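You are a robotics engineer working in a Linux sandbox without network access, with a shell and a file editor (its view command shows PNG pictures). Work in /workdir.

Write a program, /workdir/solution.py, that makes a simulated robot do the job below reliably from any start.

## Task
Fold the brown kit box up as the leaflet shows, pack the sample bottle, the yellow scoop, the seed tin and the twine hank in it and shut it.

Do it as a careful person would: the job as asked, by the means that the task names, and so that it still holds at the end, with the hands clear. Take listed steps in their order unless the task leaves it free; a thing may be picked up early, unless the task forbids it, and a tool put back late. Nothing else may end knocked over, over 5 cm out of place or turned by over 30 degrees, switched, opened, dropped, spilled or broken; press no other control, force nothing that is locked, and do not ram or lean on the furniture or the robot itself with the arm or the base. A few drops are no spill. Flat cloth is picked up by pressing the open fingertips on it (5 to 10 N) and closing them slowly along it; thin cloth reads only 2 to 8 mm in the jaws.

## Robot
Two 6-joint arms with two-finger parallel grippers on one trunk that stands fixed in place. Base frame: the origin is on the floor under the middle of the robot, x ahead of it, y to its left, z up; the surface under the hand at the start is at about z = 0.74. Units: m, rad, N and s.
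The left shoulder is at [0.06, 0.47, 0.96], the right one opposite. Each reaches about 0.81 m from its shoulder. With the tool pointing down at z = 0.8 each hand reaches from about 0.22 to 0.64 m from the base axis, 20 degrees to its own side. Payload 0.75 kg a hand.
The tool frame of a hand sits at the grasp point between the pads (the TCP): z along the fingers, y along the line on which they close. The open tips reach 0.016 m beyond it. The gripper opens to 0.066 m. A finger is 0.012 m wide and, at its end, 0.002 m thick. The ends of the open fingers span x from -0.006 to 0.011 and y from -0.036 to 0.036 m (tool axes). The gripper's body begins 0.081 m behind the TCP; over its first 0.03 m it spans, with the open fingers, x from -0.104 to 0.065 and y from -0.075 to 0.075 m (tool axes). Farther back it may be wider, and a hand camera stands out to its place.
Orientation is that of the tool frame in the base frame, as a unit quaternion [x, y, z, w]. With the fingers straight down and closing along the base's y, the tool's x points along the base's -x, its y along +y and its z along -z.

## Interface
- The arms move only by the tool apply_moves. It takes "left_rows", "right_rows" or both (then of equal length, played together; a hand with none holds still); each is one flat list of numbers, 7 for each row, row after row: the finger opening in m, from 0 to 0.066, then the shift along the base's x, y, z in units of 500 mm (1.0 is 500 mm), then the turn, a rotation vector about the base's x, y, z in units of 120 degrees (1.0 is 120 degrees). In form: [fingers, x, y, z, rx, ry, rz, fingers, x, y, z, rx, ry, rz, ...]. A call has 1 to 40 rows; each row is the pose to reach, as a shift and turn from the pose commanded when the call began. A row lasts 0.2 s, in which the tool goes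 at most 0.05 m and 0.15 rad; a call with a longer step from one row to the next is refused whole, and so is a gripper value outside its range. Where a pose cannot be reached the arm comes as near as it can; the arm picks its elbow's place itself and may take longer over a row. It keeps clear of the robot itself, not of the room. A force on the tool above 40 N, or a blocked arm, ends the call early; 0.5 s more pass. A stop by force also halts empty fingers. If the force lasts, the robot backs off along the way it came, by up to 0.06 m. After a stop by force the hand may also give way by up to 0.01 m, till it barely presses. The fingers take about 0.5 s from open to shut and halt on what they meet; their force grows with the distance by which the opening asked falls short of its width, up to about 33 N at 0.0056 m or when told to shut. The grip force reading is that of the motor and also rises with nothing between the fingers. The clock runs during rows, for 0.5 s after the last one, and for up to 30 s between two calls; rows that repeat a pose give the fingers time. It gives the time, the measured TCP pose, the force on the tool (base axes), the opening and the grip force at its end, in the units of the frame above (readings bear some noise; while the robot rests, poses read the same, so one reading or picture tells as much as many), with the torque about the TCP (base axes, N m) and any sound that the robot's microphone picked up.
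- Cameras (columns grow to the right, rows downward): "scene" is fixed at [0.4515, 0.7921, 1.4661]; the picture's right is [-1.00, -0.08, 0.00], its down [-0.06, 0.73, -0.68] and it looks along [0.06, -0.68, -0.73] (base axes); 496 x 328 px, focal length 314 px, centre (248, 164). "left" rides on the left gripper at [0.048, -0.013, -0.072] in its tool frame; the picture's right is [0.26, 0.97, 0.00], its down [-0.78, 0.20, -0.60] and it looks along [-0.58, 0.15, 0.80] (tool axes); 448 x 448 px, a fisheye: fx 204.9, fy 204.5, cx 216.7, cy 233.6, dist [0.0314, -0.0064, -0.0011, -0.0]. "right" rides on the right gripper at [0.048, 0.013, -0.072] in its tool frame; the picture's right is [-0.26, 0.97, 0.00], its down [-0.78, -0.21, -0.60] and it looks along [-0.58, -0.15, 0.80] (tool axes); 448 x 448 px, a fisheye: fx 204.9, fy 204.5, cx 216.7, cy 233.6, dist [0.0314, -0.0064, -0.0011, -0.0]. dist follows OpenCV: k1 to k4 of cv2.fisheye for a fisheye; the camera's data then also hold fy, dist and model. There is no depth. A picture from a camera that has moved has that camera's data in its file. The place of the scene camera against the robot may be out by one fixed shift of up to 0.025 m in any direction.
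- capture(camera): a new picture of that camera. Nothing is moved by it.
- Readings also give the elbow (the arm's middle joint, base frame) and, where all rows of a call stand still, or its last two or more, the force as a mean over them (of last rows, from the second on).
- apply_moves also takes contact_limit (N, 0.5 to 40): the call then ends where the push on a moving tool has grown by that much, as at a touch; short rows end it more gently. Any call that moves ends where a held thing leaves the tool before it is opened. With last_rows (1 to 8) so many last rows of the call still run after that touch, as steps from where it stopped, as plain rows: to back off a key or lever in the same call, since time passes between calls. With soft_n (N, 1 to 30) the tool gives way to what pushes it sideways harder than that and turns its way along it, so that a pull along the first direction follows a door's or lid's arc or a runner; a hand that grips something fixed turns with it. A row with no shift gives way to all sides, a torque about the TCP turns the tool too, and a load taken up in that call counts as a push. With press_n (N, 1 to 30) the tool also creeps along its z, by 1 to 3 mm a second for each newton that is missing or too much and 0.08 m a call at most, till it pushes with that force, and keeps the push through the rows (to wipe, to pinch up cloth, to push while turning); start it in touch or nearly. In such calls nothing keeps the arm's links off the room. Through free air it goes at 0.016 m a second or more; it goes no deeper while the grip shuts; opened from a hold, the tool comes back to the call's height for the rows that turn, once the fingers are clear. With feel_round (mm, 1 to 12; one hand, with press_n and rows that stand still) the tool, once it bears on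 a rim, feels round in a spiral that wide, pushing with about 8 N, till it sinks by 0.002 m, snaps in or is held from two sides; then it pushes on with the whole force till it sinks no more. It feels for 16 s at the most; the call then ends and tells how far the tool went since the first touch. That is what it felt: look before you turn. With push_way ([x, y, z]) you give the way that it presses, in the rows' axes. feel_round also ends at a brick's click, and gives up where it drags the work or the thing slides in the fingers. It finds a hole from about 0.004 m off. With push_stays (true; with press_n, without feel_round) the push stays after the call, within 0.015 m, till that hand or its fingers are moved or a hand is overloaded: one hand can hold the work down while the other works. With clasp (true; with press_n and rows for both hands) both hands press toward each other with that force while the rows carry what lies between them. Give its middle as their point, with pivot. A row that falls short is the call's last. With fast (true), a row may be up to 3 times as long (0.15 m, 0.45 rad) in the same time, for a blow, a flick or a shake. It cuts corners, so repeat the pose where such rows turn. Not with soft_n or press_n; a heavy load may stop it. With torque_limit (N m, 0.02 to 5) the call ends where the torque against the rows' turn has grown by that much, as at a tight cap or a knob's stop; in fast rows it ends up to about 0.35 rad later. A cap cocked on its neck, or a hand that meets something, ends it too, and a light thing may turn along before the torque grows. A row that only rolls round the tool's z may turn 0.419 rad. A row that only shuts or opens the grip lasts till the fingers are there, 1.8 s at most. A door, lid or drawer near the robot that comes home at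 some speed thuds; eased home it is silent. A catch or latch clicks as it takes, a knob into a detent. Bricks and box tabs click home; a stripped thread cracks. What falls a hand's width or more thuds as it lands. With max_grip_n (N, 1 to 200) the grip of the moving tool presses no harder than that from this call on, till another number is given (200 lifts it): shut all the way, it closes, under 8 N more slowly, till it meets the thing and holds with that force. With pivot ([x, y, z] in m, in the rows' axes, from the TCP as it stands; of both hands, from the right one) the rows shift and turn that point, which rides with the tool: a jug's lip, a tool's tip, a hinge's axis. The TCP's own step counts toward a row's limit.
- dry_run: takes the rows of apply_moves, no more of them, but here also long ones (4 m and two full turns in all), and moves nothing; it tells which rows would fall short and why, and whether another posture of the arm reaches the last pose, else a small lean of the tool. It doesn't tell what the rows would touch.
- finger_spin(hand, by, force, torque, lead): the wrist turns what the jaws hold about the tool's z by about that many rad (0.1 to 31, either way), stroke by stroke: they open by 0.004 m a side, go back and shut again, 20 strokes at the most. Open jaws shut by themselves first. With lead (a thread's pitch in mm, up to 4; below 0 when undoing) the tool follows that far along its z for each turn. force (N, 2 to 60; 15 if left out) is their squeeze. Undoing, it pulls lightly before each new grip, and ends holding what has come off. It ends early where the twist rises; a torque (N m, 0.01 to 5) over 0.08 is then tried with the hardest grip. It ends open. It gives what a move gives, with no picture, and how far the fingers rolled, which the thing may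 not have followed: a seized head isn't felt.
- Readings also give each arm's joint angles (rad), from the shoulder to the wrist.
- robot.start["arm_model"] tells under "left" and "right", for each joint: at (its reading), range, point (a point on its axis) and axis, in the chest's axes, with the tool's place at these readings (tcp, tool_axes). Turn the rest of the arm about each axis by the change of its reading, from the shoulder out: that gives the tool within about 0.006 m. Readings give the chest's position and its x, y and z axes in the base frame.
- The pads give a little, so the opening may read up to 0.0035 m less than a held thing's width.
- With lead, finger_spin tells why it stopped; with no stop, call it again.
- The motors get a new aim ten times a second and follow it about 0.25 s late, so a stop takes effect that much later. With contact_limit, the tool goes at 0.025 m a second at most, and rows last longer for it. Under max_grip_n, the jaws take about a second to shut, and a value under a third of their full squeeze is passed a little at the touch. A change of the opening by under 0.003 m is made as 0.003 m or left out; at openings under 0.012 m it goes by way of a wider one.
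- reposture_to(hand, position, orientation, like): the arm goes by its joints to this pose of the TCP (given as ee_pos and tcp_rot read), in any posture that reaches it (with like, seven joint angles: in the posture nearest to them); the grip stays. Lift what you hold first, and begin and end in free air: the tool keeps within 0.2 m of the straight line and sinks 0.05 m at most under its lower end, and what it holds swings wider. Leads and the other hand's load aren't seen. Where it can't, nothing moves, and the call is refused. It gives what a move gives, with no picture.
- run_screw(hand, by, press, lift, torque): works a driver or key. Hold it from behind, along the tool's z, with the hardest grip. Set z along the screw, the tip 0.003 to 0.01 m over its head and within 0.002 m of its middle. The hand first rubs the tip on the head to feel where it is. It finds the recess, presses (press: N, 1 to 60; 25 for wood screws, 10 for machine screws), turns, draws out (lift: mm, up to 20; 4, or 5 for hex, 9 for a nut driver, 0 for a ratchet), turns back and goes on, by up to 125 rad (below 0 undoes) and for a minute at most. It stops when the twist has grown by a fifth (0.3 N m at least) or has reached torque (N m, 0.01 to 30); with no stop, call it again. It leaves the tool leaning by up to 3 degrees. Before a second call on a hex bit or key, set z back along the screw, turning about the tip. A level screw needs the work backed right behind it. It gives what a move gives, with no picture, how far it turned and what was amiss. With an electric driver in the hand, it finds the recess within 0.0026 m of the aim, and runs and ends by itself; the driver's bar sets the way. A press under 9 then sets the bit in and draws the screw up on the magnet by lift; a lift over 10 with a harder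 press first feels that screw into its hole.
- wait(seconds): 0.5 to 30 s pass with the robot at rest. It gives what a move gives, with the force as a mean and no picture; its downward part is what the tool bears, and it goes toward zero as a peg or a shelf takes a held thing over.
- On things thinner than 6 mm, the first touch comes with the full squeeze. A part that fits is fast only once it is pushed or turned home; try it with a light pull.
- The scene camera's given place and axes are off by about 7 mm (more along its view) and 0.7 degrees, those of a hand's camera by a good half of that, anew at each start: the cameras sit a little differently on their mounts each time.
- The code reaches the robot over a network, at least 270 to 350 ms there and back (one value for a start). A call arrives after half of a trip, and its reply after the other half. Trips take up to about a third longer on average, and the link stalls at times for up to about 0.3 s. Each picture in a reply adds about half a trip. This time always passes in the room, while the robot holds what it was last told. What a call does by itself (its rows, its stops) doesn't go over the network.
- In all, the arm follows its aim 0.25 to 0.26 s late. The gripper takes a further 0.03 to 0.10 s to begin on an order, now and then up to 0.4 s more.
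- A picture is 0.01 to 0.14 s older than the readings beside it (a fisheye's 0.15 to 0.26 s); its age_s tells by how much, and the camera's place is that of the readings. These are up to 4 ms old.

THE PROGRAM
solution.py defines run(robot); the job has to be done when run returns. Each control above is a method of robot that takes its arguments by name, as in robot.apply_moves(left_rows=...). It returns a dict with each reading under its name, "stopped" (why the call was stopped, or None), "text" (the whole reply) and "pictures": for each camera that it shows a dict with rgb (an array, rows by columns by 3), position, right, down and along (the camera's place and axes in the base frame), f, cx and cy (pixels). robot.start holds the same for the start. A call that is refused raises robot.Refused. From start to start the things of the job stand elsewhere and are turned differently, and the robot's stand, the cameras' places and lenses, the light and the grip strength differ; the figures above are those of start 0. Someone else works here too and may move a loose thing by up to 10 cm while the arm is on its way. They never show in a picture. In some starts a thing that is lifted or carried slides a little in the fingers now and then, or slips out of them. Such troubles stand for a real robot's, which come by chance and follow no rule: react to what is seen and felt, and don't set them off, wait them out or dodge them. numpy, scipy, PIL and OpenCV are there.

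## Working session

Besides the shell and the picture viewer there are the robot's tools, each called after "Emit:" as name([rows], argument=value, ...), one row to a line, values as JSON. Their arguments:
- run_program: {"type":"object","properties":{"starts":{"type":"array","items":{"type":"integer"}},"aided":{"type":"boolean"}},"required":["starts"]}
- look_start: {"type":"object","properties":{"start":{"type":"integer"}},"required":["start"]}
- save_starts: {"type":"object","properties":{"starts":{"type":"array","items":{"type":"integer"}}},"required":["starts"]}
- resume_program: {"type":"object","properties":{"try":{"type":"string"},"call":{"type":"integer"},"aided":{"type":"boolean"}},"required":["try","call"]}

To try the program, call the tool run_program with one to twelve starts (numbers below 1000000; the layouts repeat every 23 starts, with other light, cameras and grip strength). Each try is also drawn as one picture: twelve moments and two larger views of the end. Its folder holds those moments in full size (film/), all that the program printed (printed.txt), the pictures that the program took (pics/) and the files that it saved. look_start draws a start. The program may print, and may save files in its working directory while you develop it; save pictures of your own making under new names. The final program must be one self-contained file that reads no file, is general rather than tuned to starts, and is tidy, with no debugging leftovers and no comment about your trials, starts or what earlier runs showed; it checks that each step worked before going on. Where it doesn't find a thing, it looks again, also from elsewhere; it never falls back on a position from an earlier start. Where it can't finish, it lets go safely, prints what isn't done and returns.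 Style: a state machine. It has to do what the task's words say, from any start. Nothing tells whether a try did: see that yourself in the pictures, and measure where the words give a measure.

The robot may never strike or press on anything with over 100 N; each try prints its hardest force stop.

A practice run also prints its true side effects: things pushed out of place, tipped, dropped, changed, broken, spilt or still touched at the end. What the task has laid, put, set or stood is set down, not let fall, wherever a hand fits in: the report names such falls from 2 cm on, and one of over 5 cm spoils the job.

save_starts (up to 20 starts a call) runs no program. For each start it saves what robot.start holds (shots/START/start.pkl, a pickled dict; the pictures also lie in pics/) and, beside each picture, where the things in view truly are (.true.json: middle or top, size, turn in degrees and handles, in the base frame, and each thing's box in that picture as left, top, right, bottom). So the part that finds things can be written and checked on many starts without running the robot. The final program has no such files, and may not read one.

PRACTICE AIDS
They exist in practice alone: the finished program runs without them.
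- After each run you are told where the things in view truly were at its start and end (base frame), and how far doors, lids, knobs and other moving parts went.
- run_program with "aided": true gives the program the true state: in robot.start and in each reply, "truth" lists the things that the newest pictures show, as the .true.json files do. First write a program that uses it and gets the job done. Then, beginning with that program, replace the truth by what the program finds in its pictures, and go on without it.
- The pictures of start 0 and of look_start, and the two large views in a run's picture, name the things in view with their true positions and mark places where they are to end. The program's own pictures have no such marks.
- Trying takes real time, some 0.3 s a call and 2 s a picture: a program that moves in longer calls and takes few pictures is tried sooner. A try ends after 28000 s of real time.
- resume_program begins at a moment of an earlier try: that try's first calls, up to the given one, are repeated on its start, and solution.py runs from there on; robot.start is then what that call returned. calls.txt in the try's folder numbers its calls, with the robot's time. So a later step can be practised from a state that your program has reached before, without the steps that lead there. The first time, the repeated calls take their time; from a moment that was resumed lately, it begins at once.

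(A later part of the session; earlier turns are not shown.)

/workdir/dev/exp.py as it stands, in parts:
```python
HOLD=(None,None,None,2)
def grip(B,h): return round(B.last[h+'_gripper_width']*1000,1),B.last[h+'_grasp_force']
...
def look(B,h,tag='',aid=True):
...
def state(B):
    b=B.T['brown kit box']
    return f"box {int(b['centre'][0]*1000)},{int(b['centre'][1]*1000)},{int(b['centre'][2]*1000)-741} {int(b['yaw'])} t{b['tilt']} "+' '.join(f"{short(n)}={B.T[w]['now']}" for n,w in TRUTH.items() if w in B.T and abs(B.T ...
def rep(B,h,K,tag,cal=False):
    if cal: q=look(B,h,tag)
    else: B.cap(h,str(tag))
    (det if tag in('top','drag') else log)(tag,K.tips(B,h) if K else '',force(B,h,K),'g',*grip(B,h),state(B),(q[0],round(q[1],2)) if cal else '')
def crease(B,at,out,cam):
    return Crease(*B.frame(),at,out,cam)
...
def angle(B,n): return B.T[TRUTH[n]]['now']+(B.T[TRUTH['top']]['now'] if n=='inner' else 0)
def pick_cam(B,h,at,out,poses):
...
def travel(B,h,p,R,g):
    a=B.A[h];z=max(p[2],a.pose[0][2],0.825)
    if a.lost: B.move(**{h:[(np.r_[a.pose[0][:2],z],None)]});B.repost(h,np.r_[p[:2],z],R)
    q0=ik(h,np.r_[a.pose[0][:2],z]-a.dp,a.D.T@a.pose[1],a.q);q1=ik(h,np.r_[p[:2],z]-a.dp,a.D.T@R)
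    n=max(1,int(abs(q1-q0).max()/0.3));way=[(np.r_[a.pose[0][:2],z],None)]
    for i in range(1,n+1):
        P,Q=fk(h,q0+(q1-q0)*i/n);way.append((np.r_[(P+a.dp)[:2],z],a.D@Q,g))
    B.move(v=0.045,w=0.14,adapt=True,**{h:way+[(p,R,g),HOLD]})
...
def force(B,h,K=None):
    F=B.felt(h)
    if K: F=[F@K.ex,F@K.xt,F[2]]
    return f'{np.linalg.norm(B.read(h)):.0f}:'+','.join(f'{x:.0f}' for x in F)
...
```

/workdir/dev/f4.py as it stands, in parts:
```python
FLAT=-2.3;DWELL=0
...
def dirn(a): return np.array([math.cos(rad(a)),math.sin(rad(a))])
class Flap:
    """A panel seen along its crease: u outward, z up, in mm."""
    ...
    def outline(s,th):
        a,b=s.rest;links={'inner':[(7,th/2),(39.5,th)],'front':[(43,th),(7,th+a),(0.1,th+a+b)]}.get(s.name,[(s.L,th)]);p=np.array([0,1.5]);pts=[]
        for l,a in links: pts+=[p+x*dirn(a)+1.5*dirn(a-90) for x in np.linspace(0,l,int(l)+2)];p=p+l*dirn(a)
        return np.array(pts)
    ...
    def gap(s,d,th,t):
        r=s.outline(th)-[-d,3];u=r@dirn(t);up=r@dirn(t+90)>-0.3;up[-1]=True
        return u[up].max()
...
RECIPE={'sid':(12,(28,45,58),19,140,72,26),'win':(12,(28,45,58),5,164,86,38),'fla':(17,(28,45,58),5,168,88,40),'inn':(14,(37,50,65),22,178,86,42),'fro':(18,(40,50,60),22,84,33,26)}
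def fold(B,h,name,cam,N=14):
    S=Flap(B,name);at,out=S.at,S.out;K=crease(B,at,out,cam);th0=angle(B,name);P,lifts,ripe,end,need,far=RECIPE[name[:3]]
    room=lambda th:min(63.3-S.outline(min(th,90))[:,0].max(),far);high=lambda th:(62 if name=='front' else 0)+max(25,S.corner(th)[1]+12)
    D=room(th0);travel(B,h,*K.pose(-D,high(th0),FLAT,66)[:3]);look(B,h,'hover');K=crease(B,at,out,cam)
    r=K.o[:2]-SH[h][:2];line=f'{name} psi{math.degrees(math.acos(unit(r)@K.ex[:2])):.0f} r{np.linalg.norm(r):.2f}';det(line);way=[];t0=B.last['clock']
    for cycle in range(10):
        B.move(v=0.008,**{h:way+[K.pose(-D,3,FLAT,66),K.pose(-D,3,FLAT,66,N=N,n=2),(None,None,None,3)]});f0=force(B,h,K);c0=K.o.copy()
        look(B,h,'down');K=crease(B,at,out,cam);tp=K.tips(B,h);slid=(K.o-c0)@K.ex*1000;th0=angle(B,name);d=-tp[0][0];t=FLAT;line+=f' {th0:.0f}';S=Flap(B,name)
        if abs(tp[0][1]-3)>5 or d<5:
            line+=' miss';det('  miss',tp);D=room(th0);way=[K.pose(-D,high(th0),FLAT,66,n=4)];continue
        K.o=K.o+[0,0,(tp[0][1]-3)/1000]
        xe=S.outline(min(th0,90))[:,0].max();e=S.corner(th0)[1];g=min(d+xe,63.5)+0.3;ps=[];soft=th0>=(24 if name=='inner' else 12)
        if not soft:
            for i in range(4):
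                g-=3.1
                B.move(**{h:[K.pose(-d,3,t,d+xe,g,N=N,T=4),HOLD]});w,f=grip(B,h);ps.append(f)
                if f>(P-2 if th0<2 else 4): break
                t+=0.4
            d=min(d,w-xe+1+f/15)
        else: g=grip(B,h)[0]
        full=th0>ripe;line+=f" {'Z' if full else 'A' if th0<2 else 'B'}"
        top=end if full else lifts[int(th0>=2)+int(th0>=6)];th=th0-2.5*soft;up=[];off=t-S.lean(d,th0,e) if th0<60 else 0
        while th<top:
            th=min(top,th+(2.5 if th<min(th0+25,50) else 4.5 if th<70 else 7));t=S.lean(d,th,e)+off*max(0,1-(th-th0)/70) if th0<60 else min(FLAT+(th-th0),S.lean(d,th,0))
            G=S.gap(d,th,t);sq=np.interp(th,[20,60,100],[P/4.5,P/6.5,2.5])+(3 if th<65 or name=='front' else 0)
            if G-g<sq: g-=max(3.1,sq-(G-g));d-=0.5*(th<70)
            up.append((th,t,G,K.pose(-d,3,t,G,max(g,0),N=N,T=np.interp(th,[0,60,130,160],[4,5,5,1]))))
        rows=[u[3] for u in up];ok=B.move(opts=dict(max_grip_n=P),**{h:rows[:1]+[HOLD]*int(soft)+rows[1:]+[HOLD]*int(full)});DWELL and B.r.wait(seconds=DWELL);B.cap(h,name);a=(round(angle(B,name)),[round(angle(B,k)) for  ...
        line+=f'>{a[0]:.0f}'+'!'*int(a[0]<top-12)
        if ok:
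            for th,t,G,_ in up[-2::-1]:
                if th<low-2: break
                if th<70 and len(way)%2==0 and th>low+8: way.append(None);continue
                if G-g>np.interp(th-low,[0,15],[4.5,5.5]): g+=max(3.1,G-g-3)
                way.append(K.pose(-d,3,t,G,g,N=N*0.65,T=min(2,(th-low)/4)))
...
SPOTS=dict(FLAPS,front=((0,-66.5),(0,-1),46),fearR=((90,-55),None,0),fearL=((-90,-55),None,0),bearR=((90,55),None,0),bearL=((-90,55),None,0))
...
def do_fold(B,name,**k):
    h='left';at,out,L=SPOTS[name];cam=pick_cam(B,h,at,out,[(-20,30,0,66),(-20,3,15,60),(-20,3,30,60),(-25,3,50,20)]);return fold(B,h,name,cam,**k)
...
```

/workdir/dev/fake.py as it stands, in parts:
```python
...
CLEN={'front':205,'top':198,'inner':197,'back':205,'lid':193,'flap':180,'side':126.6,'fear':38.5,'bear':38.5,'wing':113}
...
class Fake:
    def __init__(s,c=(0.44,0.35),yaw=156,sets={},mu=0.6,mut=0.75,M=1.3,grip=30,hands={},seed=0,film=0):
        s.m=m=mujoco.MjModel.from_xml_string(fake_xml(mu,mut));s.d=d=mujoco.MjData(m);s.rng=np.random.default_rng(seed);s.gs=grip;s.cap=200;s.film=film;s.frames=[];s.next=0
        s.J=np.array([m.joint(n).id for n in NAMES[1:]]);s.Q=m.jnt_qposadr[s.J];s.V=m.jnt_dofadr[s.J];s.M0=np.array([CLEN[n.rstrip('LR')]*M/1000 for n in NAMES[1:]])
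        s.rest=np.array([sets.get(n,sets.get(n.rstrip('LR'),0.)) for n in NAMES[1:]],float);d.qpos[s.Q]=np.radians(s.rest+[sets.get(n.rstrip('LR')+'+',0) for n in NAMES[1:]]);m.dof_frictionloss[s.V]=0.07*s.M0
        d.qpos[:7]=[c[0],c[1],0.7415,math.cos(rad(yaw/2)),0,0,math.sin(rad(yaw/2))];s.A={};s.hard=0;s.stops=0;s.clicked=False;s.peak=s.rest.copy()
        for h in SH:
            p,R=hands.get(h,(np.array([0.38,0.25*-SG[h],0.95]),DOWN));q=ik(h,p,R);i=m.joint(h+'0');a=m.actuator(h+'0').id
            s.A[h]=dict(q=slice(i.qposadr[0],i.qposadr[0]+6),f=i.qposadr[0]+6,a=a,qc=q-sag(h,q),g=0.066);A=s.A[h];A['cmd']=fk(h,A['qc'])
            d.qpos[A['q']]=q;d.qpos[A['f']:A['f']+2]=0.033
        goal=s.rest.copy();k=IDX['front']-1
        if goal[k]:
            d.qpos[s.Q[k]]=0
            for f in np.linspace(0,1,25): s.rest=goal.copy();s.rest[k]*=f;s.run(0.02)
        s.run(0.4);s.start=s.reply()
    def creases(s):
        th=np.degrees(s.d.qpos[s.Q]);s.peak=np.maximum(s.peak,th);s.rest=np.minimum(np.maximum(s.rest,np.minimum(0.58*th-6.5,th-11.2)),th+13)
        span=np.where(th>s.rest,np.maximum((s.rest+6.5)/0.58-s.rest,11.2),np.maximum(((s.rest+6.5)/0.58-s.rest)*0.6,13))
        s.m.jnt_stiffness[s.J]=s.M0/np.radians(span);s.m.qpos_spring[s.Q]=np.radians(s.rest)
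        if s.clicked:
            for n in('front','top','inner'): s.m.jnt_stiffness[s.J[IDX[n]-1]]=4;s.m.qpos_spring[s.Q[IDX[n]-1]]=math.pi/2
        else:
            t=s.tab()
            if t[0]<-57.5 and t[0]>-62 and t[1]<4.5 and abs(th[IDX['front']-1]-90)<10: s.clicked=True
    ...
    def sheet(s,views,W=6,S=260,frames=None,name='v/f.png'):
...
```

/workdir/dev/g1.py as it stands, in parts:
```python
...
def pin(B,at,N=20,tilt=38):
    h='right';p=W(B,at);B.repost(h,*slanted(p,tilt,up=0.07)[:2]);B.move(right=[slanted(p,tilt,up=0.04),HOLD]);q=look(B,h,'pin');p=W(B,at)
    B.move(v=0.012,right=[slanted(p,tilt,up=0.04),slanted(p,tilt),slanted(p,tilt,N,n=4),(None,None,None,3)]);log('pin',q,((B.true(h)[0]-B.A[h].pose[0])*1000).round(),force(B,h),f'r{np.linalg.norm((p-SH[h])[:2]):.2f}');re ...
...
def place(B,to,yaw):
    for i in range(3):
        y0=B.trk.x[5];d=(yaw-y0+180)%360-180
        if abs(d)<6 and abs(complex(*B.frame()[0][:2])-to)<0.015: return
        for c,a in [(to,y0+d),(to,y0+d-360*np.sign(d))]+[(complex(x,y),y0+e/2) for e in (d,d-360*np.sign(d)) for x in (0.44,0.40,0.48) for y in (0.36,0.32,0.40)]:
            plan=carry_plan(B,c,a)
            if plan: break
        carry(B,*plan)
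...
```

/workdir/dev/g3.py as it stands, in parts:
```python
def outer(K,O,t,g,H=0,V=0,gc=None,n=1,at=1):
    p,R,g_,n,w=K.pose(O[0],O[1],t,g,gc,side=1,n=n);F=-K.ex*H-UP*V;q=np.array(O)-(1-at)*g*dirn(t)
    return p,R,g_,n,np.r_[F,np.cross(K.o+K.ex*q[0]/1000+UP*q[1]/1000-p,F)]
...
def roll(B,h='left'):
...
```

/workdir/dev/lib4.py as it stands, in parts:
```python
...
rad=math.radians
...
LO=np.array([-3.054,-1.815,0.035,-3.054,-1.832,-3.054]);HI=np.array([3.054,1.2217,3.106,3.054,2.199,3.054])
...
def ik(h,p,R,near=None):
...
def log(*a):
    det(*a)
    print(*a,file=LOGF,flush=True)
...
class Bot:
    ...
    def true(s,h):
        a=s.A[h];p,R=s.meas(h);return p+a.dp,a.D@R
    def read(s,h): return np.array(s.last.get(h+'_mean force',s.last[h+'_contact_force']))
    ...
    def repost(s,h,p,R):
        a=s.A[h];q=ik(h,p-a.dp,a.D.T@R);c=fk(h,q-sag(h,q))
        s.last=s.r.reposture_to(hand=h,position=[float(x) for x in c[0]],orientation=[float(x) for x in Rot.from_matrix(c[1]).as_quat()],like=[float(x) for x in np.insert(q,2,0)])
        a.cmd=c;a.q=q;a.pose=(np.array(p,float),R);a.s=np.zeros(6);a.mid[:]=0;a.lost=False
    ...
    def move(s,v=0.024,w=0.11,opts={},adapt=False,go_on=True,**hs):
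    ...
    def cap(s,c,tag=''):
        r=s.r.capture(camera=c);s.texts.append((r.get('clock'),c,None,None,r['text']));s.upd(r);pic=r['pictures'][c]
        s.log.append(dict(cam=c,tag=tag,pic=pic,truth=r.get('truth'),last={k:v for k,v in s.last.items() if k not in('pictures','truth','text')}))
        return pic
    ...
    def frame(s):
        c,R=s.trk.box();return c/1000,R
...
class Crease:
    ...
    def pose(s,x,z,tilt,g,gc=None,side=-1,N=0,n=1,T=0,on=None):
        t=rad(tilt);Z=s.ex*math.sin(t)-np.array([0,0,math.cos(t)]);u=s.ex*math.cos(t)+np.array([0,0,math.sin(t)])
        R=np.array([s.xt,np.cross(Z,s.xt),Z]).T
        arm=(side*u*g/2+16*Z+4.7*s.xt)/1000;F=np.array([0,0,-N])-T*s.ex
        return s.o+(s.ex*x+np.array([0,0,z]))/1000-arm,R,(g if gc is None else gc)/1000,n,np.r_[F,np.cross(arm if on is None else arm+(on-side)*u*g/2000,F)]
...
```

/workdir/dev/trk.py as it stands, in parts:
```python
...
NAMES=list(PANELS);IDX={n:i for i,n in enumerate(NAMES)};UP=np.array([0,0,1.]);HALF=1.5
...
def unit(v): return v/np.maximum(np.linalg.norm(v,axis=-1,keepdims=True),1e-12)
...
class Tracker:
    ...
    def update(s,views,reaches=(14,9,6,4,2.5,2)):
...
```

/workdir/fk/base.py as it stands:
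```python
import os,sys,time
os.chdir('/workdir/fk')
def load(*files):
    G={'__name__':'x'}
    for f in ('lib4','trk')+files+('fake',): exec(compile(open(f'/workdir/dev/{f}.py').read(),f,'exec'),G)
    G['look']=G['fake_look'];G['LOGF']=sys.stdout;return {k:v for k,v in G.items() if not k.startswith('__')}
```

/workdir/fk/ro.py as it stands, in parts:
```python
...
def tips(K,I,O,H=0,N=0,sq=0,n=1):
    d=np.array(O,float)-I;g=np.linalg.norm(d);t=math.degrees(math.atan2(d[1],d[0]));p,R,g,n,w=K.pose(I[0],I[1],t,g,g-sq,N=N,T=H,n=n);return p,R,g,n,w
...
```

Emit:
resume_program(try="039_start0", call=159, aided=true)

```text
start 0: the program ran to its end; ended at 376 s after 33 calls; force stops 1, the hardest at 51 N; side effects: kit flap is still touched; picture: runs/044_start0/film.png
truly, at the start (base frame, m): brown kit box middle [0.47, 0.252, 0.741], turned -11.0 degrees; sample bottle middle [0.573, -0.021, 0.759], turned -90.0 degrees; brown kit box inside top [0.47, 0.254, 0.743], turned -11.0 degrees; yellow scoop middle [0.574, -0.127, 0.759], turned -90.0 degrees; seed tin middle [0.488, -0.013, 0.759], turned -90.0 degrees; twine hank middle [0.489, -0.123, 0.759], turned -90.0 degrees; brown kit box left front ear middle [0.332, 0.187, 0.741], turned to -0.0 degrees (shut 90.0, open 0.0); brown kit box left side middle [0.349, 0.276, 0.741], turned to 0.0 degrees (shut 90.0, open 0.0); brown kit box wall top middle [0.448, 0.141, 0.741], turned to -0.0 degrees (shut 90.0, open 0.0); brown kit box inner wall middle [0.444, 0.117, 0.741], turned to -0.0 degrees (shut 90.0, open 0.0); brown kit box front wall middle [0.453, 0.166, 0.741], turned to -0.0 degrees (shut 90.0, open 0.0); goods board middle [0.528, -0.068, 0.748], turned -90.0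 degrees; brown kit box left back ear middle [0.366, 0.362, 0.741], turned to 0.0 degrees (shut 90.0, open 0.0); brown kit box back wall middle [0.487, 0.339, 0.741], turned to -0.0 degrees (shut 90.0, open 0.0); brown kit box right front ear middle [0.574, 0.14, 0.741], turned to -0.0 degrees (shut 90.0, open 0.0); brown kit box right side middle [0.591, 0.229, 0.741], turned to 0.0 degrees (shut 90.0, open 0.0)
truly, at the end (base frame, m): brown kit box middle [0.44, 0.336, 0.742], turned 156.0 degrees; sample bottle middle [0.573, -0.021, 0.759], turned -90.0 degrees; brown kit box inside top [0.439, 0.335, 0.743], turned 156.0 degrees; yellow scoop middle [0.574, -0.127, 0.759], turned -90.0 degrees; seed tin middle [0.488, -0.013, 0.759], turned -90.0 degrees; twine hank middle [0.489, -0.123, 0.759], turned -90.0 degrees; brown kit box lid flap middle [0.337, 0.109, 0.741], turned to 0.1 degrees (shut 90.0, open 0.0); brown kit box inner wall middle [0.473, 0.409, 0.796], turned to 69.4 degrees (shut 90.0, open 0.0); brown kit box lid middle [0.369, 0.18, 0.742], turned to -0.4 degrees (shut 90.0, open 0.0); brown kit box wall top middle [0.479, 0.422, 0.779], turned to 15.9 degrees (shut 90.0, open 0.0); brown kit box front wall middle [0.473, 0.409, 0.759], turned to 52.7 degrees (shut 90.0, open 0.0); brown kit box left front ear middle [0.543, 0.366, 0.769], turned to 75.9 degrees (shut 90.0, open 0.0); brown kit box right front ear middle [0.395, 0.433, 0.768], turned to 77.4 degrees (shut 90.0, open 0.0); brown kit box right lid wing middle [0.265, 0.225, 0.742], turned to 0.2 degrees (shut 90.0, open 0.0); brown kit box left lid wing middle [0.471, 0.131, 0.742], turned to 0.2 degrees (shut 90.0, open 0.0); brown kit box left side middle [0.538, 0.292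, 0.762], turned to 74.5 degrees (shut 90.0, open 0.0)
truly, parts that move: brown kit box left front ear turns from 90 (shut) to 0 (open) degrees: -0 at the start, -0 to 115.5 on the way, 75.9 at the end; brown kit box left side turns from 90 (shut) to 0 (open) degrees: 0 at the start, 0 to 77.1 on the way, 74.5 at the end; brown kit box wall top turns from 90 (shut) to 0 (open) degrees: -0 at the start, -0 to 16 on the way, 15.9 at the end; brown kit box inner wall turns from 90 (shut) to 0 (open) degrees: -0 at the start, -0 to 76.5 on the way, 69.4 at the end; brown kit box front wall turns from 90 (shut) to 0 (open) degrees: -0 at the start, -0 to 95.8 on the way, 52.7 at the end; brown kit box left back ear turns from 90 (shut) to 0 (open) degrees: 0 at the start, 0 to 0 on the way, 0 at the end; brown kit box back wall turns from 90 (shut) to 0 (open) degrees: -0 at the start, -0.1 to 1.6 on the way, 1.6 at the end; brown kit box right front ear turns from 90 (shut) to 0 (open) degrees: -0 at the start, -0 to 112.9 on the way, 77.4 at the end
```

```bash
cd /workdir; cat runs/044_start0/out.txt | cut -c1-170
```

```text
pin (135, 0.8490566037735849) [-2. -0. -4.] 21:5,11,18 r0.64
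roll box 439,337,1 156 t0 fro=40.1 top=15.6 inn=66.7 siR=65.1 feR=60.5 beR=-9.1 siL=65.1 feL=60.5
up H7 V2 [[-68.1, 35.5], [-2.1, 35.1]] 18:8,-1,1 g 66.0 1.2 box 439,337,2 156 t1 fro=91.1 top=11.6 inn=56.6 bac=1.5 siR=67.0 feR=105.0 siL=66.3 feL=105.7 
  H5 V2 [[-68.7, 35.5], [-2.7, 35.1]] 11:4,7,1 g 66.0 0.7 box 438,337,2 156 t2 fro=91.8 inn=56.4 bac=1.6 siR=67.2 feR=105.9 siL=66.5 feL=106.6 
tilt H5 V2 [[-44.2, 83.7], [-1.7, 33.2]] 15:5,2,2 g 66.0 1.0 box 440,336,5 155 t3 fro=87.6 lid=1.5 siR=67.3 feR=98.3 siL=66.6 feL=99.0 
  H5 V0 [[-43.5, 85.5], [-1.6, 34.5]] 5:9,-8,-2 g 66.0 0.5 box 440,336,6 155 t4 fro=86.4 lid=2.0 siR=67.4 feR=96.2 feL=97.0 
over H5 V0 [[-28.9, 68.9], [-3.1, 37.6]] 13:3,-0,0 g 40.6 0.7 box 440,336,8 155 t5 fro=87.6 top=11.3 inn=56.2 lid=2.4 siR=68.6 feR=96.7 siL=67.2 feL=98.1 
90 H2 V4 [[-37.5, 57.1], [-0.7, 39.4]] 13:-0,3,9 g 40.8 1.6 box 440,336,0 155 t0 fro=95.8 top=11.8 inn=59.5 siR=71.7 feR=110.5 siL=70.6 feL=112.3 
  H-1 V5 [[-34.7, 56.3], [0.6, 40.1]] 13:-3,3,11 g 38.8 2.9 box 440,336,0 155 t0 fro=92.3 top=12.0 inn=65.3 siR=72.0 feR=106.7 siL=70.9 feL=108.8 
115 H-2 V9 [[-38.3, 54.2], [-3.3, 46.6]] 29:-9,12,34 g 35.8 7.7 box 440,336,0 155 t0 fro=95.8 inn=68.8 siR=74.5 feR=112.9 siL=73.7 feL=115.5 
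  H-5 V13 [[-37.3, 52.8], [-2.2, 45.7]] 30:-14,14,33 g 35.8 7.9 box 441,336,0 155 t0 fro=94.5 inn=72.3 siR=75.3 feR=112.1 siL=74.7 feL=114.9 
  ! row 3 (left hand): the force on the tool passed its limit a 3
140 H-4 V13 [[-39.0, 53.2], [0.5, 47.0]] 6:1,7,3 g 40.0 0.0 box 441,336,1 155 t0 fro=91.1 top=15.2 inn=75.5 siR=77.2 feR=93.0 siL=77.1 feL=105.2 
free  8:-2,-0,0 g 55.8 0.0 box 440,336,1 156 t0 fro=52.7 top=15.9 inn=69.4 feR=77.4 siL=74.5 feL=75.9 (166, 0.94)
```

```bash
cd /workdir
cat > dev/g4.py <<'EOF'
def flatten(B,name,Ns=(12,18,24),h='left',N=12):
    S=Flap(B,name);at,out=S.at,S.out;cam=pick_cam(B,h,at,out,[(-40,30,0,66),(-40,3,30,50),(-42,3,50,30)]);K=crease(B,at,out,cam);th0=angle(B,name);t0=B.last['clock']
    D=min(63.3-S.outline(th0)[:,0].max(),43);travel(B,h,*K.pose(-D,58,FLAT,66)[:3]);look(B,h,'hover');K=crease(B,at,out,cam)
    B.move(v=0.012,**{h:[K.pose(-D,3,FLAT,66),K.pose(-D,3,FLAT,66,N=N,n=2),HOLD]});look(B,h,'down');K=crease(B,at,out,cam);tp=K.tips(B,h);d=-tp[0][0];K.o=K.o+[0,0,(tp[0][1]-3)/1000]
    up=[]
    for th in np.linspace(th0-3,135,12):
        t=min(FLAT+(th-th0+3)*0.9,46);G=S.gap(d,th,t);up.append((t,G,th))
    B.move(**{h:[K.pose(-d,3,t,G,G-2.5*min(1,(th-th0+3)/40),N=N,T=np.interp(th,[th0,135],[1,3])) for t,G,th in up]+[HOLD]});rep(B,h,K,f' d{d:.0f} 135')
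    O=np.array([-d,3])+G0*dirn(46) if (G0:=up[-1][1]) else 0;a=(O-[0,1.5])@dirn(135);g=G0-2.5
    def press(th,P,n=1):
        O=np.array([0,1.5])+a*dirn(th)+1.5*dirn(th-90);f=dirn((180-th)/2)*P
        return outer(K,O,math.degrees(math.asin((O[1]-np.interp(th,[135,145],[3,6]))/G0)),g,f[1],f[0],n=n)
    ths=np.linspace(135,168,len(Ns)+1)[1:]
    for th,P in zip(np.maximum(ths,150),Ns):
        ok=B.move(w=0.09,**{h:[press(th,P,4),HOLD]});rep(B,h,K,f' {th:.0f} P{P}')
        if not ok: break
    B.move(w=0.09,**{h:[press(155,9,3),press(145,6,2),K.pose(-d,3,46,G0,g,N=8,T=2,n=2)]+[K.pose(-d,3,t,G,G-1,N=8,T=1) for t,G,th in up[::-1] if th>80]+[K.pose(-d,4,5,62,n=2),K.pose(-d,60,0,62),HOLD]});look(B,h,'free')
    log(name,f'a{a:.0f} =',state(B),f'in {B.last["clock"]-t0:.0f}s')
def job(B):
    h='left';B.cap('scene');p,R=B.true(h);B.repost(h,np.array([0.45,0.36,0.92]),R);rep(B,h,None,'top',1);log(state(B))
    flatten(B,'sideR',(10,14,18,22,26));flatten(B,'sideL',(12,18,22))
EOF
cat > fk/t3.py <<'EOF'
from base import *
globals().update(load('exp','f4','g1','g3','g4'));G=do_fold.__globals__;G['DETF']=open(os.devnull,'w')
R=Fake(c=(0.452,0.37),yaw=155,sets=dict(side=72));B=Bot(R);B.said={};look(B,'left');R.film=0.7;flatten(B,'sideR',(10,14,18,22,26));R.frames=R.frames[8:32];R.sheet([((90,0,25),-90,0,130)],W=8,S=170)
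EOF
cd fk; python t3.py
```

```text
 d42 135 [[-40.1, 4.5], [-20.1, 25.6]] 16:5,1,14 g 29.1 3.0 box 451,370,0 155 t0 siR=133.8 feR=-3.9 beR=-4.4 siL=72.0 
 150 P10 [[-48.5, 10.4], [-21.1, 23.4]] 13:6,1,16 g 30.3 6.9 box 451,370,0 155 t0 siR=137.6 feR=-7.2 beR=-7.9 
 150 P14 [[-48.9, 10.0], [-21.4, 22.9]] 19:8,1,20 g 30.4 7.4 box 451,370,0 155 t0 siR=137.8 feR=-7.3 beR=-8.0 siL=71.9 
 155 P18 [[-50.6, 10.5], [-21.7, 21.4]] 23:9,1,25 g 30.9 9.0 box 452,370,0 155 t0 siR=139.9 feR=-10.0 beR=-10.9 
 161 P22 [[-51.7, 12.0], [-21.5, 19.7]] 31:12,1,33 g 31.2 9.8 box 452,369,0 154 t0 siR=141.7 feR=-12.8 beR=-14.6 
 168 P26 [[-54.8, 6.7], [-25.8, 10.3]] 27:15,2,29 g 29.2 3.4 box 452,369,0 154 t0 siR=163.6 feR=-90.0 beR=-89.9 
sideR a32 = box 454,368,0 154 t0 siR=92.9 feR=-77.6 beR=-77.7 in 28s
```

```bash
cd /workdir; bash mk.sh dev/lib4.py dev/trk.py dev/exp.py dev/f4.py dev/g1.py dev/g3.py dev/g4.py
```

```text
(no output)
```

Emit:
resume_program(try="039_start17", call=58, aided=true)

```text
start 17: the program ran to its end; ended at 164 s after 21 calls; force stops 1, the hardest at 44 N; side effects: none; picture: runs/045_start17/film.png
truly, at the start (base frame, m): brown kit box middle [0.467, 0.322, 0.741], turned 29.0 degrees; sample bottle middle [0.611, -0.046, 0.759], turned -109.0 degrees; brown kit box inside top [0.466, 0.323, 0.743], turned 29.0 degrees; yellow scoop middle [0.576, -0.147, 0.759], turned -109.0 degrees; seed tin middle [0.534, -0.011, 0.759], turned -109.0 degrees; twine hank middle [0.498, -0.115, 0.759], turned -109.0 degrees; brown kit box left front ear middle [0.403, 0.183, 0.741], turned to -0.0 degrees (shut 90.0, open 0.0); brown kit box left side middle [0.359, 0.262, 0.741], turned to 0.0 degrees (shut 90.0, open 0.0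); brown kit box front wall middle [0.51, 0.245, 0.741], turned to -0.0 degrees (shut 90.0, open 0.0); brown kit box wall top middle [0.522, 0.223, 0.741], turned to -0.0 degrees (shut 90.0, open 0.0); brown kit box inner wall middle [0.534, 0.202, 0.741], turned to -0.0 degrees (shut 90.0, open 0.0); brown kit box left back ear middle [0.317, 0.338, 0.741], turned to 0.0 degrees (shut 90.0, open 0.0); brown kit box back wall middle [0.424, 0.399, 0.741], turned to -0.0 degrees (shut 90.0, open 0.0); brown kit box left lid wing middle [0.283, 0.418, 0.741], turned to 0.0 degrees (shut 90.0, open 0.0); brown kit box right front ear middle [0.618, 0.303, 0.741], turned to -0.0 degrees (shut 90.0, open 0.0); brown kit box right side middle [0.574, 0.382, 0.741], turned to 0.0 degrees (shut 90.0, open 0.0)
truly, at the end (base frame, m): brown kit box middle [0.471, 0.363, 0.742], turned 154.0 degrees; sample bottle middle [0.611, -0.046, 0.759], turned -109.0 degrees; brown kit box inside top [0.47, 0.362, 0.743], turned 154.0 degrees; yellow scoop middle [0.576, -0.147, 0.759], turned -109.0 degrees; seed tin middle [0.534, -0.011, 0.759], turned -109.0 degrees; twine hank middle [0.498, -0.115, 0.759], turned -109.0 degrees; brown kit box right side middle [0.38, 0.408, 0.763], turned to 90.4 degrees (shut 90.0, open 0.0); brown kit box right front ear middle [0.408, 0.492, 0.763], turned to -25.8 degrees (shut 90.0, open 0.0); brown kit box right back ear middle [0.333, 0.336, 0.763], turned to -26.0 degrees (shut 90.0, open 0.0); brown kit box front wall middle [0.51, 0.443, 0.742], turned to 0.1 degrees (shut 90.0, open 0.0); brown kit box back wall middle [0.432, 0.284, 0.742], turned to 0.0 degrees (shut 90.0, open 0.0); brown kit box wall top middle [0.521, 0.465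, 0.742], turned to -0.0 degrees (shut 90.0, open 0.0); brown kit box inner wall middle [0.531, 0.487, 0.742], turned to -0.0 degrees (shut 90.0, open 0.0); brown kit box right lid wing middle [0.293, 0.257, 0.742], turned to 0.0 degrees (shut 90.0, open 0.0); brown kit box lid middle [0.395, 0.21, 0.742], turned to -0.0 degrees (shut 90.0, open 0.0); brown kit box left side middle [0.567, 0.316, 0.762], turned to 74.5 degrees (shut 90.0, open 0.0)
truly, parts that move: brown kit box left front ear turns from 90 (shut) to 0 (open) degrees: -0 at the start, -1.3 to -0 on the way, -1.3 at the end; brown kit box left side turns from 90 (shut) to 0 (open) degrees: 0 at the start, 0 to 74.6 on the way, 74.5 at the end; brown kit box front wall turns from 90 (shut) to 0 (open) degrees: -0 at the start, -0 to 0.2 on the way, 0.1 at the end; brown kit box wall top turns from 90 (shut) to 0 (open) degrees: -0 at the start, -0 to -0 on the way, -0 at the end; brown kit box inner wall turns from 90 (shut) to 0 (open) degrees: -0 at the start, -0 to -0 on the way, -0 at the end; brown kit box left back ear turns from 90 (shut) to 0 (open) degrees: 0 at the start, -1.3 to 0 on the way, -1.3 at the end; brown kit box back wall turns from 90 (shut) to 0 (open) degrees: -0 at the start, -0 to 0.1 on the way, 0 at the end; brown kit box left lid wing turns from 90 (shut) to 0 (open) degrees: 0 at the start, 0 to 0 on the way, 0 at the end
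```

```bash
cd /workdir; cat runs/045_start17/out.txt | cut -c1-170
```

```text
box 452,370,1 155 t0 
 d40 135 [[-37.5, -2.8], [-19.9, 15.5]] 10:1,-0,9 g 25.4 2.3 box 456,371,0 155 t0 siR=135.9 feR=-3.3 beR=-3.3 
 150 P10 [[-48.3, 5.4], [-24.4, 16.0]] 12:1,1,14 g 26.2 5.3 box 456,370,0 155 t0 siR=141.7 feR=-10.7 beR=-10.9 
 150 P14 [[-49.4, 5.1], [-25.7, 15.5]] 16:11,2,14 g 25.9 3.3 box 457,370,0 155 t0 siR=143.2 feR=-14.9 beR=-15.2 
 155 P18 [[-52.5, 5.8], [-27.3, 14.6]] 22:11,1,25 g 26.7 6.1 box 457,370,0 155 t0 siR=147.1 feR=-23.4 beR=-23.7 
 161 P22 [[-54.8, 7.9], [-28.8, 13.8]] 31:5,1,34 g 26.7 6.2 box 457,370,0 155 t0 siR=151.1 feR=-35.8 beR=-36.3 
  ! row 5 (left hand): the force on the tool passed its limit a 6
 168 P26 [[-54.5, 11.0], [-29.6, 14.1]] 11:10,1,7 g 25.1 1.1 box 457,370,0 155 t0 siR=154.6 feR=-54.3 beR=-54.8 
sideR a30 = box 471,363,1 154 t0 siR=90.4 feR=-25.8 beR=-26.0 siL=74.5 in 31s
                                                                              ~~~~~~^^^^^^^^^^^^^^
  File "solution.py", line 360, in crease
    return Crease(*B.frame(),at,out,cam)
  File "solution.py", line 190, in __init__
    s.o=c+Rb@np.array([at[0],at[1],0])/1000;s.ex=Rb@np.array([out[0],out[1],0.]);s.xt=Rb@np.array([cam[0],cam[1],0.])
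                                                                                                   ~~~^^^
TypeError: 'NoneType' object is not subscriptable
```

```bash
cd /workdir
for d in runs/039_start*; do echo == $d; grep -A7 '^inner psi[0-9]* r0\.[0-9]*$' $d/det.txt | cut -c1-170; done
```

```text
== runs/039_start0
inner psi65 r0.44
  0.1 I[-16.8, 0.2] s-0 18:-0,3,20 [12.6] -> 37 1 [1, 48, 60] (49.6, 0.0) 20:-2,4,23 [-21.8, 5.2] 22 
  0.0 I[-17.3, 0.2] s0 17:0,0,19 [16.2] -> 37 1 [1, 48, 60] (50.8, 0.1) 19:-3,8,24 [-21.5, 4.5] 22 
  0.2 I[-16.9, -0.5] s-0 20:4,-8,19 [16.0] -> 37 34 [18, 48, 60] (54.0, 6.3) 19:6,3,20 [-14.8, 5.6] 23 
  2.0 I[-17.4, -0.1] s0 16:0,-1,17 [12.8] -> 50 47 [28, 48, 60] (54.4, 7.3) 28:7,-2,23 [-17.4, 5.0] 31 
  11.2 I[-17.9, -0.2] s-0 15:1,3,17 [8.4] -> 65 60 [31, 48, 60] (49.2, 3.8) 26:8,-0,20 [-15.2, 4.5] 35 
  21.3 I[-20.0, -0.4] s0 15:-1,3,16 [7.6] -> 65 62 [32, 48, 60] (49.0, 1.8) 29:5,3,25 [-19.2, 4.6] 25 
  26.4 I[-20.5, -0.3] s-0 19:2,-3,20 [] -> 178 156 [28, 77, 79] (6.8, 3.8) 26:3,2,25 [-18.8, 4.7] 49 
== runs/039_start1
== runs/039_start17
inner psi72 r0.42
  0.0 I[-16.7, 0.7] s-0 19:-1,2,21 [12.1] -> 37 36 [21, 60, 44] (54.3, 10.3) 27:2,2,24 [-17.8, 2.7] 23 
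  3.5 I[-16.1, 0.3] s0 18:1,1,20 [9.4] -> 50 48 [35, 60, 44] (53.2, 6.0) 30:-1,6,26 [-20.8, 0.8] 30 
  11.5 I[-17.1, 0.3] s-0 16:-2,4,17 [8.9] -> 65 60 [46, 60, 44] (48.9, 5.3) 30:3,7,24 [-19.2, -0.3] 34 
  18.6 I[-17.3, 0.3] s-0 14:-1,3,15 [2.7, 11.7] -> 65 61 [50, 60, 44] (47.3, 0.1) 28:1,5,25 [-20.5, 0.8] 28 
  16.4 I[-18.0, 0.2] s0 18:-3,9,18 [5.4] -> 65 63 [52, 60, 44] (49.1, 5.9) 31:1,4,27 [-20.1, 0.6] 30 
  ! row 2 (left hand): the force on the tool passed its limit a 16
  ! row 31 (left hand): the force on the tool passed its limit  36
== runs/039_start6
inner psi64 r0.44
  0.7 I[-16.3, 0.5] s0 22:4,-4,22 [9.1, 7.3, 12.9] -> 37 0 [1, 49, 57] (50.4, 0.1) 11:1,11,17 [-17.6, 2.6] 23 
  0.2 I[-18.0, 0.5] s-0 17:-5,8,17 [11.2, 21.5] -> 37 0 [2, 49, 57] (54.2, 0.1) 16:2,8,22 [-18.5, 2.2] 22 
  0.5 I[-17.9, 0.4] s0 18:-2,2,20 [10.5, 9.1, 6.9, 13.2] -> 37 1 [2, 49, 57] (45.8, 0.0) 19:3,12,23 [-10.0, 2.5] 25 
  1.3 I[-16.7, 0.4] s-0 17:1,-1,18 [9.0, 7.0, 12.8] -> 37 2 [3, 49, 57] (49.8, 0.1) 13:3,7,18 [-17.6, 2.5] 22 
  2.2 I[-17.9, 0.6] s-0 16:1,-2,17 [11.3] -> 50 2 [3, 49, 57] (48.1, 0.0) 26:6,1,21 [-13.6, 2.9] 30 
  2.3 I[-17.1, 0.5] s0 14:-0,2,15 [9.0] -> 50 42 [26, 49, 57] (54.2, 6.8) 28:8,-3,23 [-14.3, 3.1] 31 
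  8.3 I[-17.8, 0.6] s0 18:3,-5,18 [8.9] -> 65 60 [41, 49, 57] (53.8, 9.3) 33:9,7,26 [-13.6, 3.4] 37 
```

```bash
cd /workdir; python - <<'EOF'
import re
s=open('dev/fake.py').read()
s=s.replace("s.M0=np.array([CLEN[n.rstrip('LR')]*M/1000 for n in NAMES[1:]])","s.M0=np.array([CLEN[n.rstrip('LR')]*M/1000*k.get(n,1) for n in NAMES[1:]])").replace("seed=0,film=0):","seed=0,film=0,k={}):").replace("goal=s.rest.copy();k=IDX['front']-1","goal=s.rest.copy();k=IDX['front']-1")
s=s.replace("s.rest=np.minimum(np.maximum(s.rest,np.minimum(0.58*th-6.5,th-11.2)),th+13)","s.rest=np.minimum(np.maximum(s.rest,np.minimum(0.58*th-6.5,th-11.2)),np.where(th<0,np.maximum(0.58*th+6.5,th+11.2),th+13))")
s=s.replace("np.maximum(((s.rest+6.5)/0.58-s.rest)*0.6,13))","np.maximum(((abs(s.rest)+6.5)/0.58-abs(s.rest))*np.where(s.rest<0,1,0.6),13))")
open('dev/fake.py','w').write(s)
s=open('dev/f4.py').read()
s=s.replace("def fold(B,h,name,cam,N=14):","def fold(B,h,name,cam,N=14,TT=4):").replace("K.pose(-d,3,t,d+xe,g,N=N,T=4),HOLD]","K.pose(-d,3,t,d+xe,g,N=N,T=TT),HOLD]").replace("T=np.interp(th,[0,60,130,160],[4,5,5,1])","T=np.interp(th,[0,60,130,160],[TT,max(5,TT*0.7),5,1])")
open('dev/f4.py','w').write(s)
EOF
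cat > dev/g5.py <<'EOF'
def poke(B,p,lean,X,n=1,g=0):
    """Shut tips at p (box mm), the tool's top leaning by the vector lean (degrees, box axes), its x near X."""
    c,Rb=B.frame();a=np.linalg.norm(lean);Z=-Rb@np.r_[unit(np.array(lean,float))*math.sin(rad(a)),math.cos(rad(a))];x=unit(X-Z*(X@Z));R=np.array([x,np.cross(Z,x),Z]).T
    return c+Rb@np.array(p,float)/1000-R@[0.0047,0,0.016],R,g,n
def best_roll(B,h,make):
    best=None
    for a in range(0,360,90):
        X=B.frame()[1]@np.r_[dirn(a),0];q=B.A[h].q;cost=0
        for w in make(X):
            q1=ik(h,*w[:2])
            if q1 is None or (q1>HI-.08).any() or (q1<LO+.08).any() or q1[4]<0.25: cost=1e9;break
            cost+=abs(q1-q).max();q=q1
        if best is None or cost<best[0]: best=(cost,X)
    return best[1] if best[0]<1e8 else None
def ear2(B,name,top=158,h='left'):
    sx,sy=np.sign(SPOTS[name][0]);a0=angle(B,name);t0=B.last['clock']
    def at(a,X,off=0,up=0,n=1):
        along=np.array([-sx*math.sin(rad(a)),sy*math.cos(rad(a))]);back=np.array([sx*math.cos(rad(a)),sy*math.sin(rad(a))]);t=np.interp(a,[60,125],[0,24])
        w=1.5+4+max(0,32*math.tan(rad(21-t)))+off;return poke(B,np.r_[np.array([sx*101.5,sy*63.3])+along*34+back*w,11+up],back*t,X,n)
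    arc=np.linspace(a0,top,12);X=best_roll(B,h,lambda X:[at(a,X) for a in arc])
    travel(B,h,*at(a0,X,8,50)[:3]);look(B,h,'ear')
    ok=B.move(v=0.016,**{h:[at(a0,X,8,50),at(a0,X,8)]+[at(a,X) for a in arc]+[HOLD]});B.cap(h,name);a=angle(B,name),angle(B,'side'+name[-1]),force(B,h)
    B.move(v=0.016,**{h:[at(a,X) for a in (135,115,95,85)]+[at(85,X,5),at(85,X,5,50),HOLD]});look(B,h,'free');log(name,*a,'=',state(B),f'in {B.last["clock"]-t0:.0f}s')
def front(B):
    p=pin(B,(0,250,3),N=13);ear2(B,'fearR');ear2(B,'fearL')
    if do_fold(B,'inner',TT=9) and do_fold(B,'front',N=12):
        roll(B);p,R=B.true('left');g=grip(B,'left')[0]/1000+0.016;B.move(left=[(p,R,min(g,0.066),4),(p+UP*0.06,R),HOLD]);rep(B,'left',None,'free',1)
def job(B):
    h='left';B.cap('scene');p,R=B.true(h);B.repost(h,np.array([0.45,0.36,0.92]),R);rep(B,h,None,'top',1);log(state(B))
    place(B,0.44+0.345j,156);flatten(B,'sideL',(14,22));front(B)
EOF
cat > fk/t4.py <<'EOF'
from base import *
globals().update(load('exp','f4','g1','g3','g4','g5'));G=do_fold.__globals__;G['DETF']=open('det.txt','w')
R=Fake(c=(0.44,0.345),yaw=156,sets={'side':83,'side+':4,'fear':-20,'bear':-20},k=dict(inner=float(sys.argv[1])));B=Bot(R);B.said={};look(B,'left');front(B);print(R.clicked,R.d.time)
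EOF
cd fk; python t4.py 0.8; grep '^  [0-9]' det.txt
```

```text
pin (200, 0.9) [-0. -0. -0.] 11:-0,-0,13 r0.65
fearR -1.9 118.0 13:-1,2,2 = box 463,332,0 150 t0 siR=87.5 feR=-1.8 beR=-20.0 siL=84.6 feL=-20.0 beL=-20.0 in 14s
fearL -1.4 113.9 16:1,1,2 = box 442,343,0 155 t0 siR=85.6 feR=-2.3 siL=87.3 feL=-1.4 in 12s
inner psi69 r0.43 0 A>34 8 B>65 26 Z>137! 72 Z>170 = 90 in 54s
front psi75 r0.42 0 A>2! 0 A>2! 0 A>2! 0 A>2! 0 A>2! 0 A>2! 0 A>2! 0 A>2! 0 A>2! 0 A>2! = 0 in 142s
False 236.10000000039923
  0.2 I[-16.1, 2.9] s0 12:1,-1,14 [6.4, 13.0] -> 37 34 [10, -2, -2] (54.9, 4.1) 15:8,4,13 [-11.8, 3.8] 23 
  8.1 I[-17.0, 2.9] s0 12:0,-1,14 [6.6] -> 65 65 [9, -2, -2] (47.7, 0.2) 19:8,-1,12 [-10.2, 4.2] 38 
  25.7 I[-20.2, 2.9] s0 12:0,-1,14 [] -> 178 137 [8, -2, -2] (6.8, 2.6) 21:4,1,19 [-12.1, 15.4] 49 
  71.6 I[-41.2, 2.9] s0 12:1,-1,14 [] -> 178 170 [13, -2, -2] (11.0, 0.6) 11:1,0,14 [-39.4, 4.2] 37 
  0.4 I[-12.1, 3.0] s0 10:0,-1,12 [7.8, 9.2, 7.8, 10.9] -> 40 2 [5, -2, -3] (44.6, 0.0) 15:4,0,11 [-1.7, 4.1] 35 
  0.1 I[-11.8, 3.0] s0 10:0,-1,12 [7.7, 8.9, 8.4, 9.2] -> 40 2 [5, -2, -3] (44.0, 0.0) 15:5,0,10 [1.4, 4.1] 36 
  0.2 I[-11.9, 3.0] s0 10:0,-1,12 [7.5, 9.0, 8.6, 9.1] -> 40 2 [5, -2, -3] (44.1, 0.0) 15:5,0,10 [1.3, 4.1] 36 
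  0.2 I[-11.9, 3.0] s0 10:0,-1,12 [7.5, 9.4, 8.2, 9.5] -> 40 2 [5, -2, -3] (44.1, 0.0) 15:6,0,10 [1.4, 4.1] 36 
  0.2 I[-11.9, 3.0] s0 10:0,-1,12 [7.5, 8.6, 8.5, 9.3] -> 40 2 [5, -2, -3] (44.1, 0.0) 16:5,0,10 [1.2, 4.1] 36 
  0.2 I[-11.9, 3.0] s0 10:0,-1,12 [7.5, 8.6, 8.5, 9.2] -> 40 2 [5, -2, -3] (44.1, 0.0) 16:5,0,10 [1.3, 4.1] 36 
  0.2 I[-11.9, 3.0] s0 10:0,-1,12 [7.5, 8.6, 8.5, 9.3] -> 40 2 [5, -2, -3] (44.1, 0.0) 16:5,1,11 [0.9, 4.1] 36 
  0.2 I[-11.9, 3.0] s0 10:0,-1,12 [7.5, 8.6, 8.5, 9.3] -> 40 2 [5, -2, -3] (44.1, 0.0) 16:5,1,11 [0.9, 4.1] 36 
  0.2 I[-11.9, 3.0] s0 10:0,-1,12 [7.5, 9.2, 8.7, 9.2] -> 40 2 [5, -2, -3] (44.1, 0.0) 17:6,1,10 [1.3, 4.1] 36 
  0.2 I[-11.9, 3.0] s0 10:0,-1,12 [7.5, 8.6, 8.5, 9.2] -> 40 2 [5, -2, -3] (44.1, 0.0) 17:6,1,10 [1.3, 4.1] 36 
```

```bash
cd /workdir; sed -i 's/t=np.interp(a,\[60,125\],\[0,24\])/t=24/' dev/g5.py; cd fk; python t4.py 0.8; grep '^  [0-9]' det.txt | head -12
```

```text
pin (200, 0.9) [-0. -0. -0.] 11:-0,-0,13 r0.65Traceback (most recent call last):
  File "/workdir/fk/t4.py", line 3, in <module>
    R=Fake(c=(0.44,0.345),yaw=156,sets={'side':83,'side+':4,'fear':-20,'bear':-20},k=dict(inner=float(sys.argv[1])));B=Bot(R);B.said={};look(B,'left');front(B);print(R.clicked,R.d.time)
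                                                                                                                                                       ~~~~~^^^
  File "g5", line 25, in front
  File "g5", line 21, in ear2
  File "g5", line 19, in at
  File "g5", line 3, in poke
ValueError: matmul: Input operand 0 does not have enough dimensions (has 0, gufunc core with signature (n?,k),(k,m?)->(n?,m?) requires 1)
```

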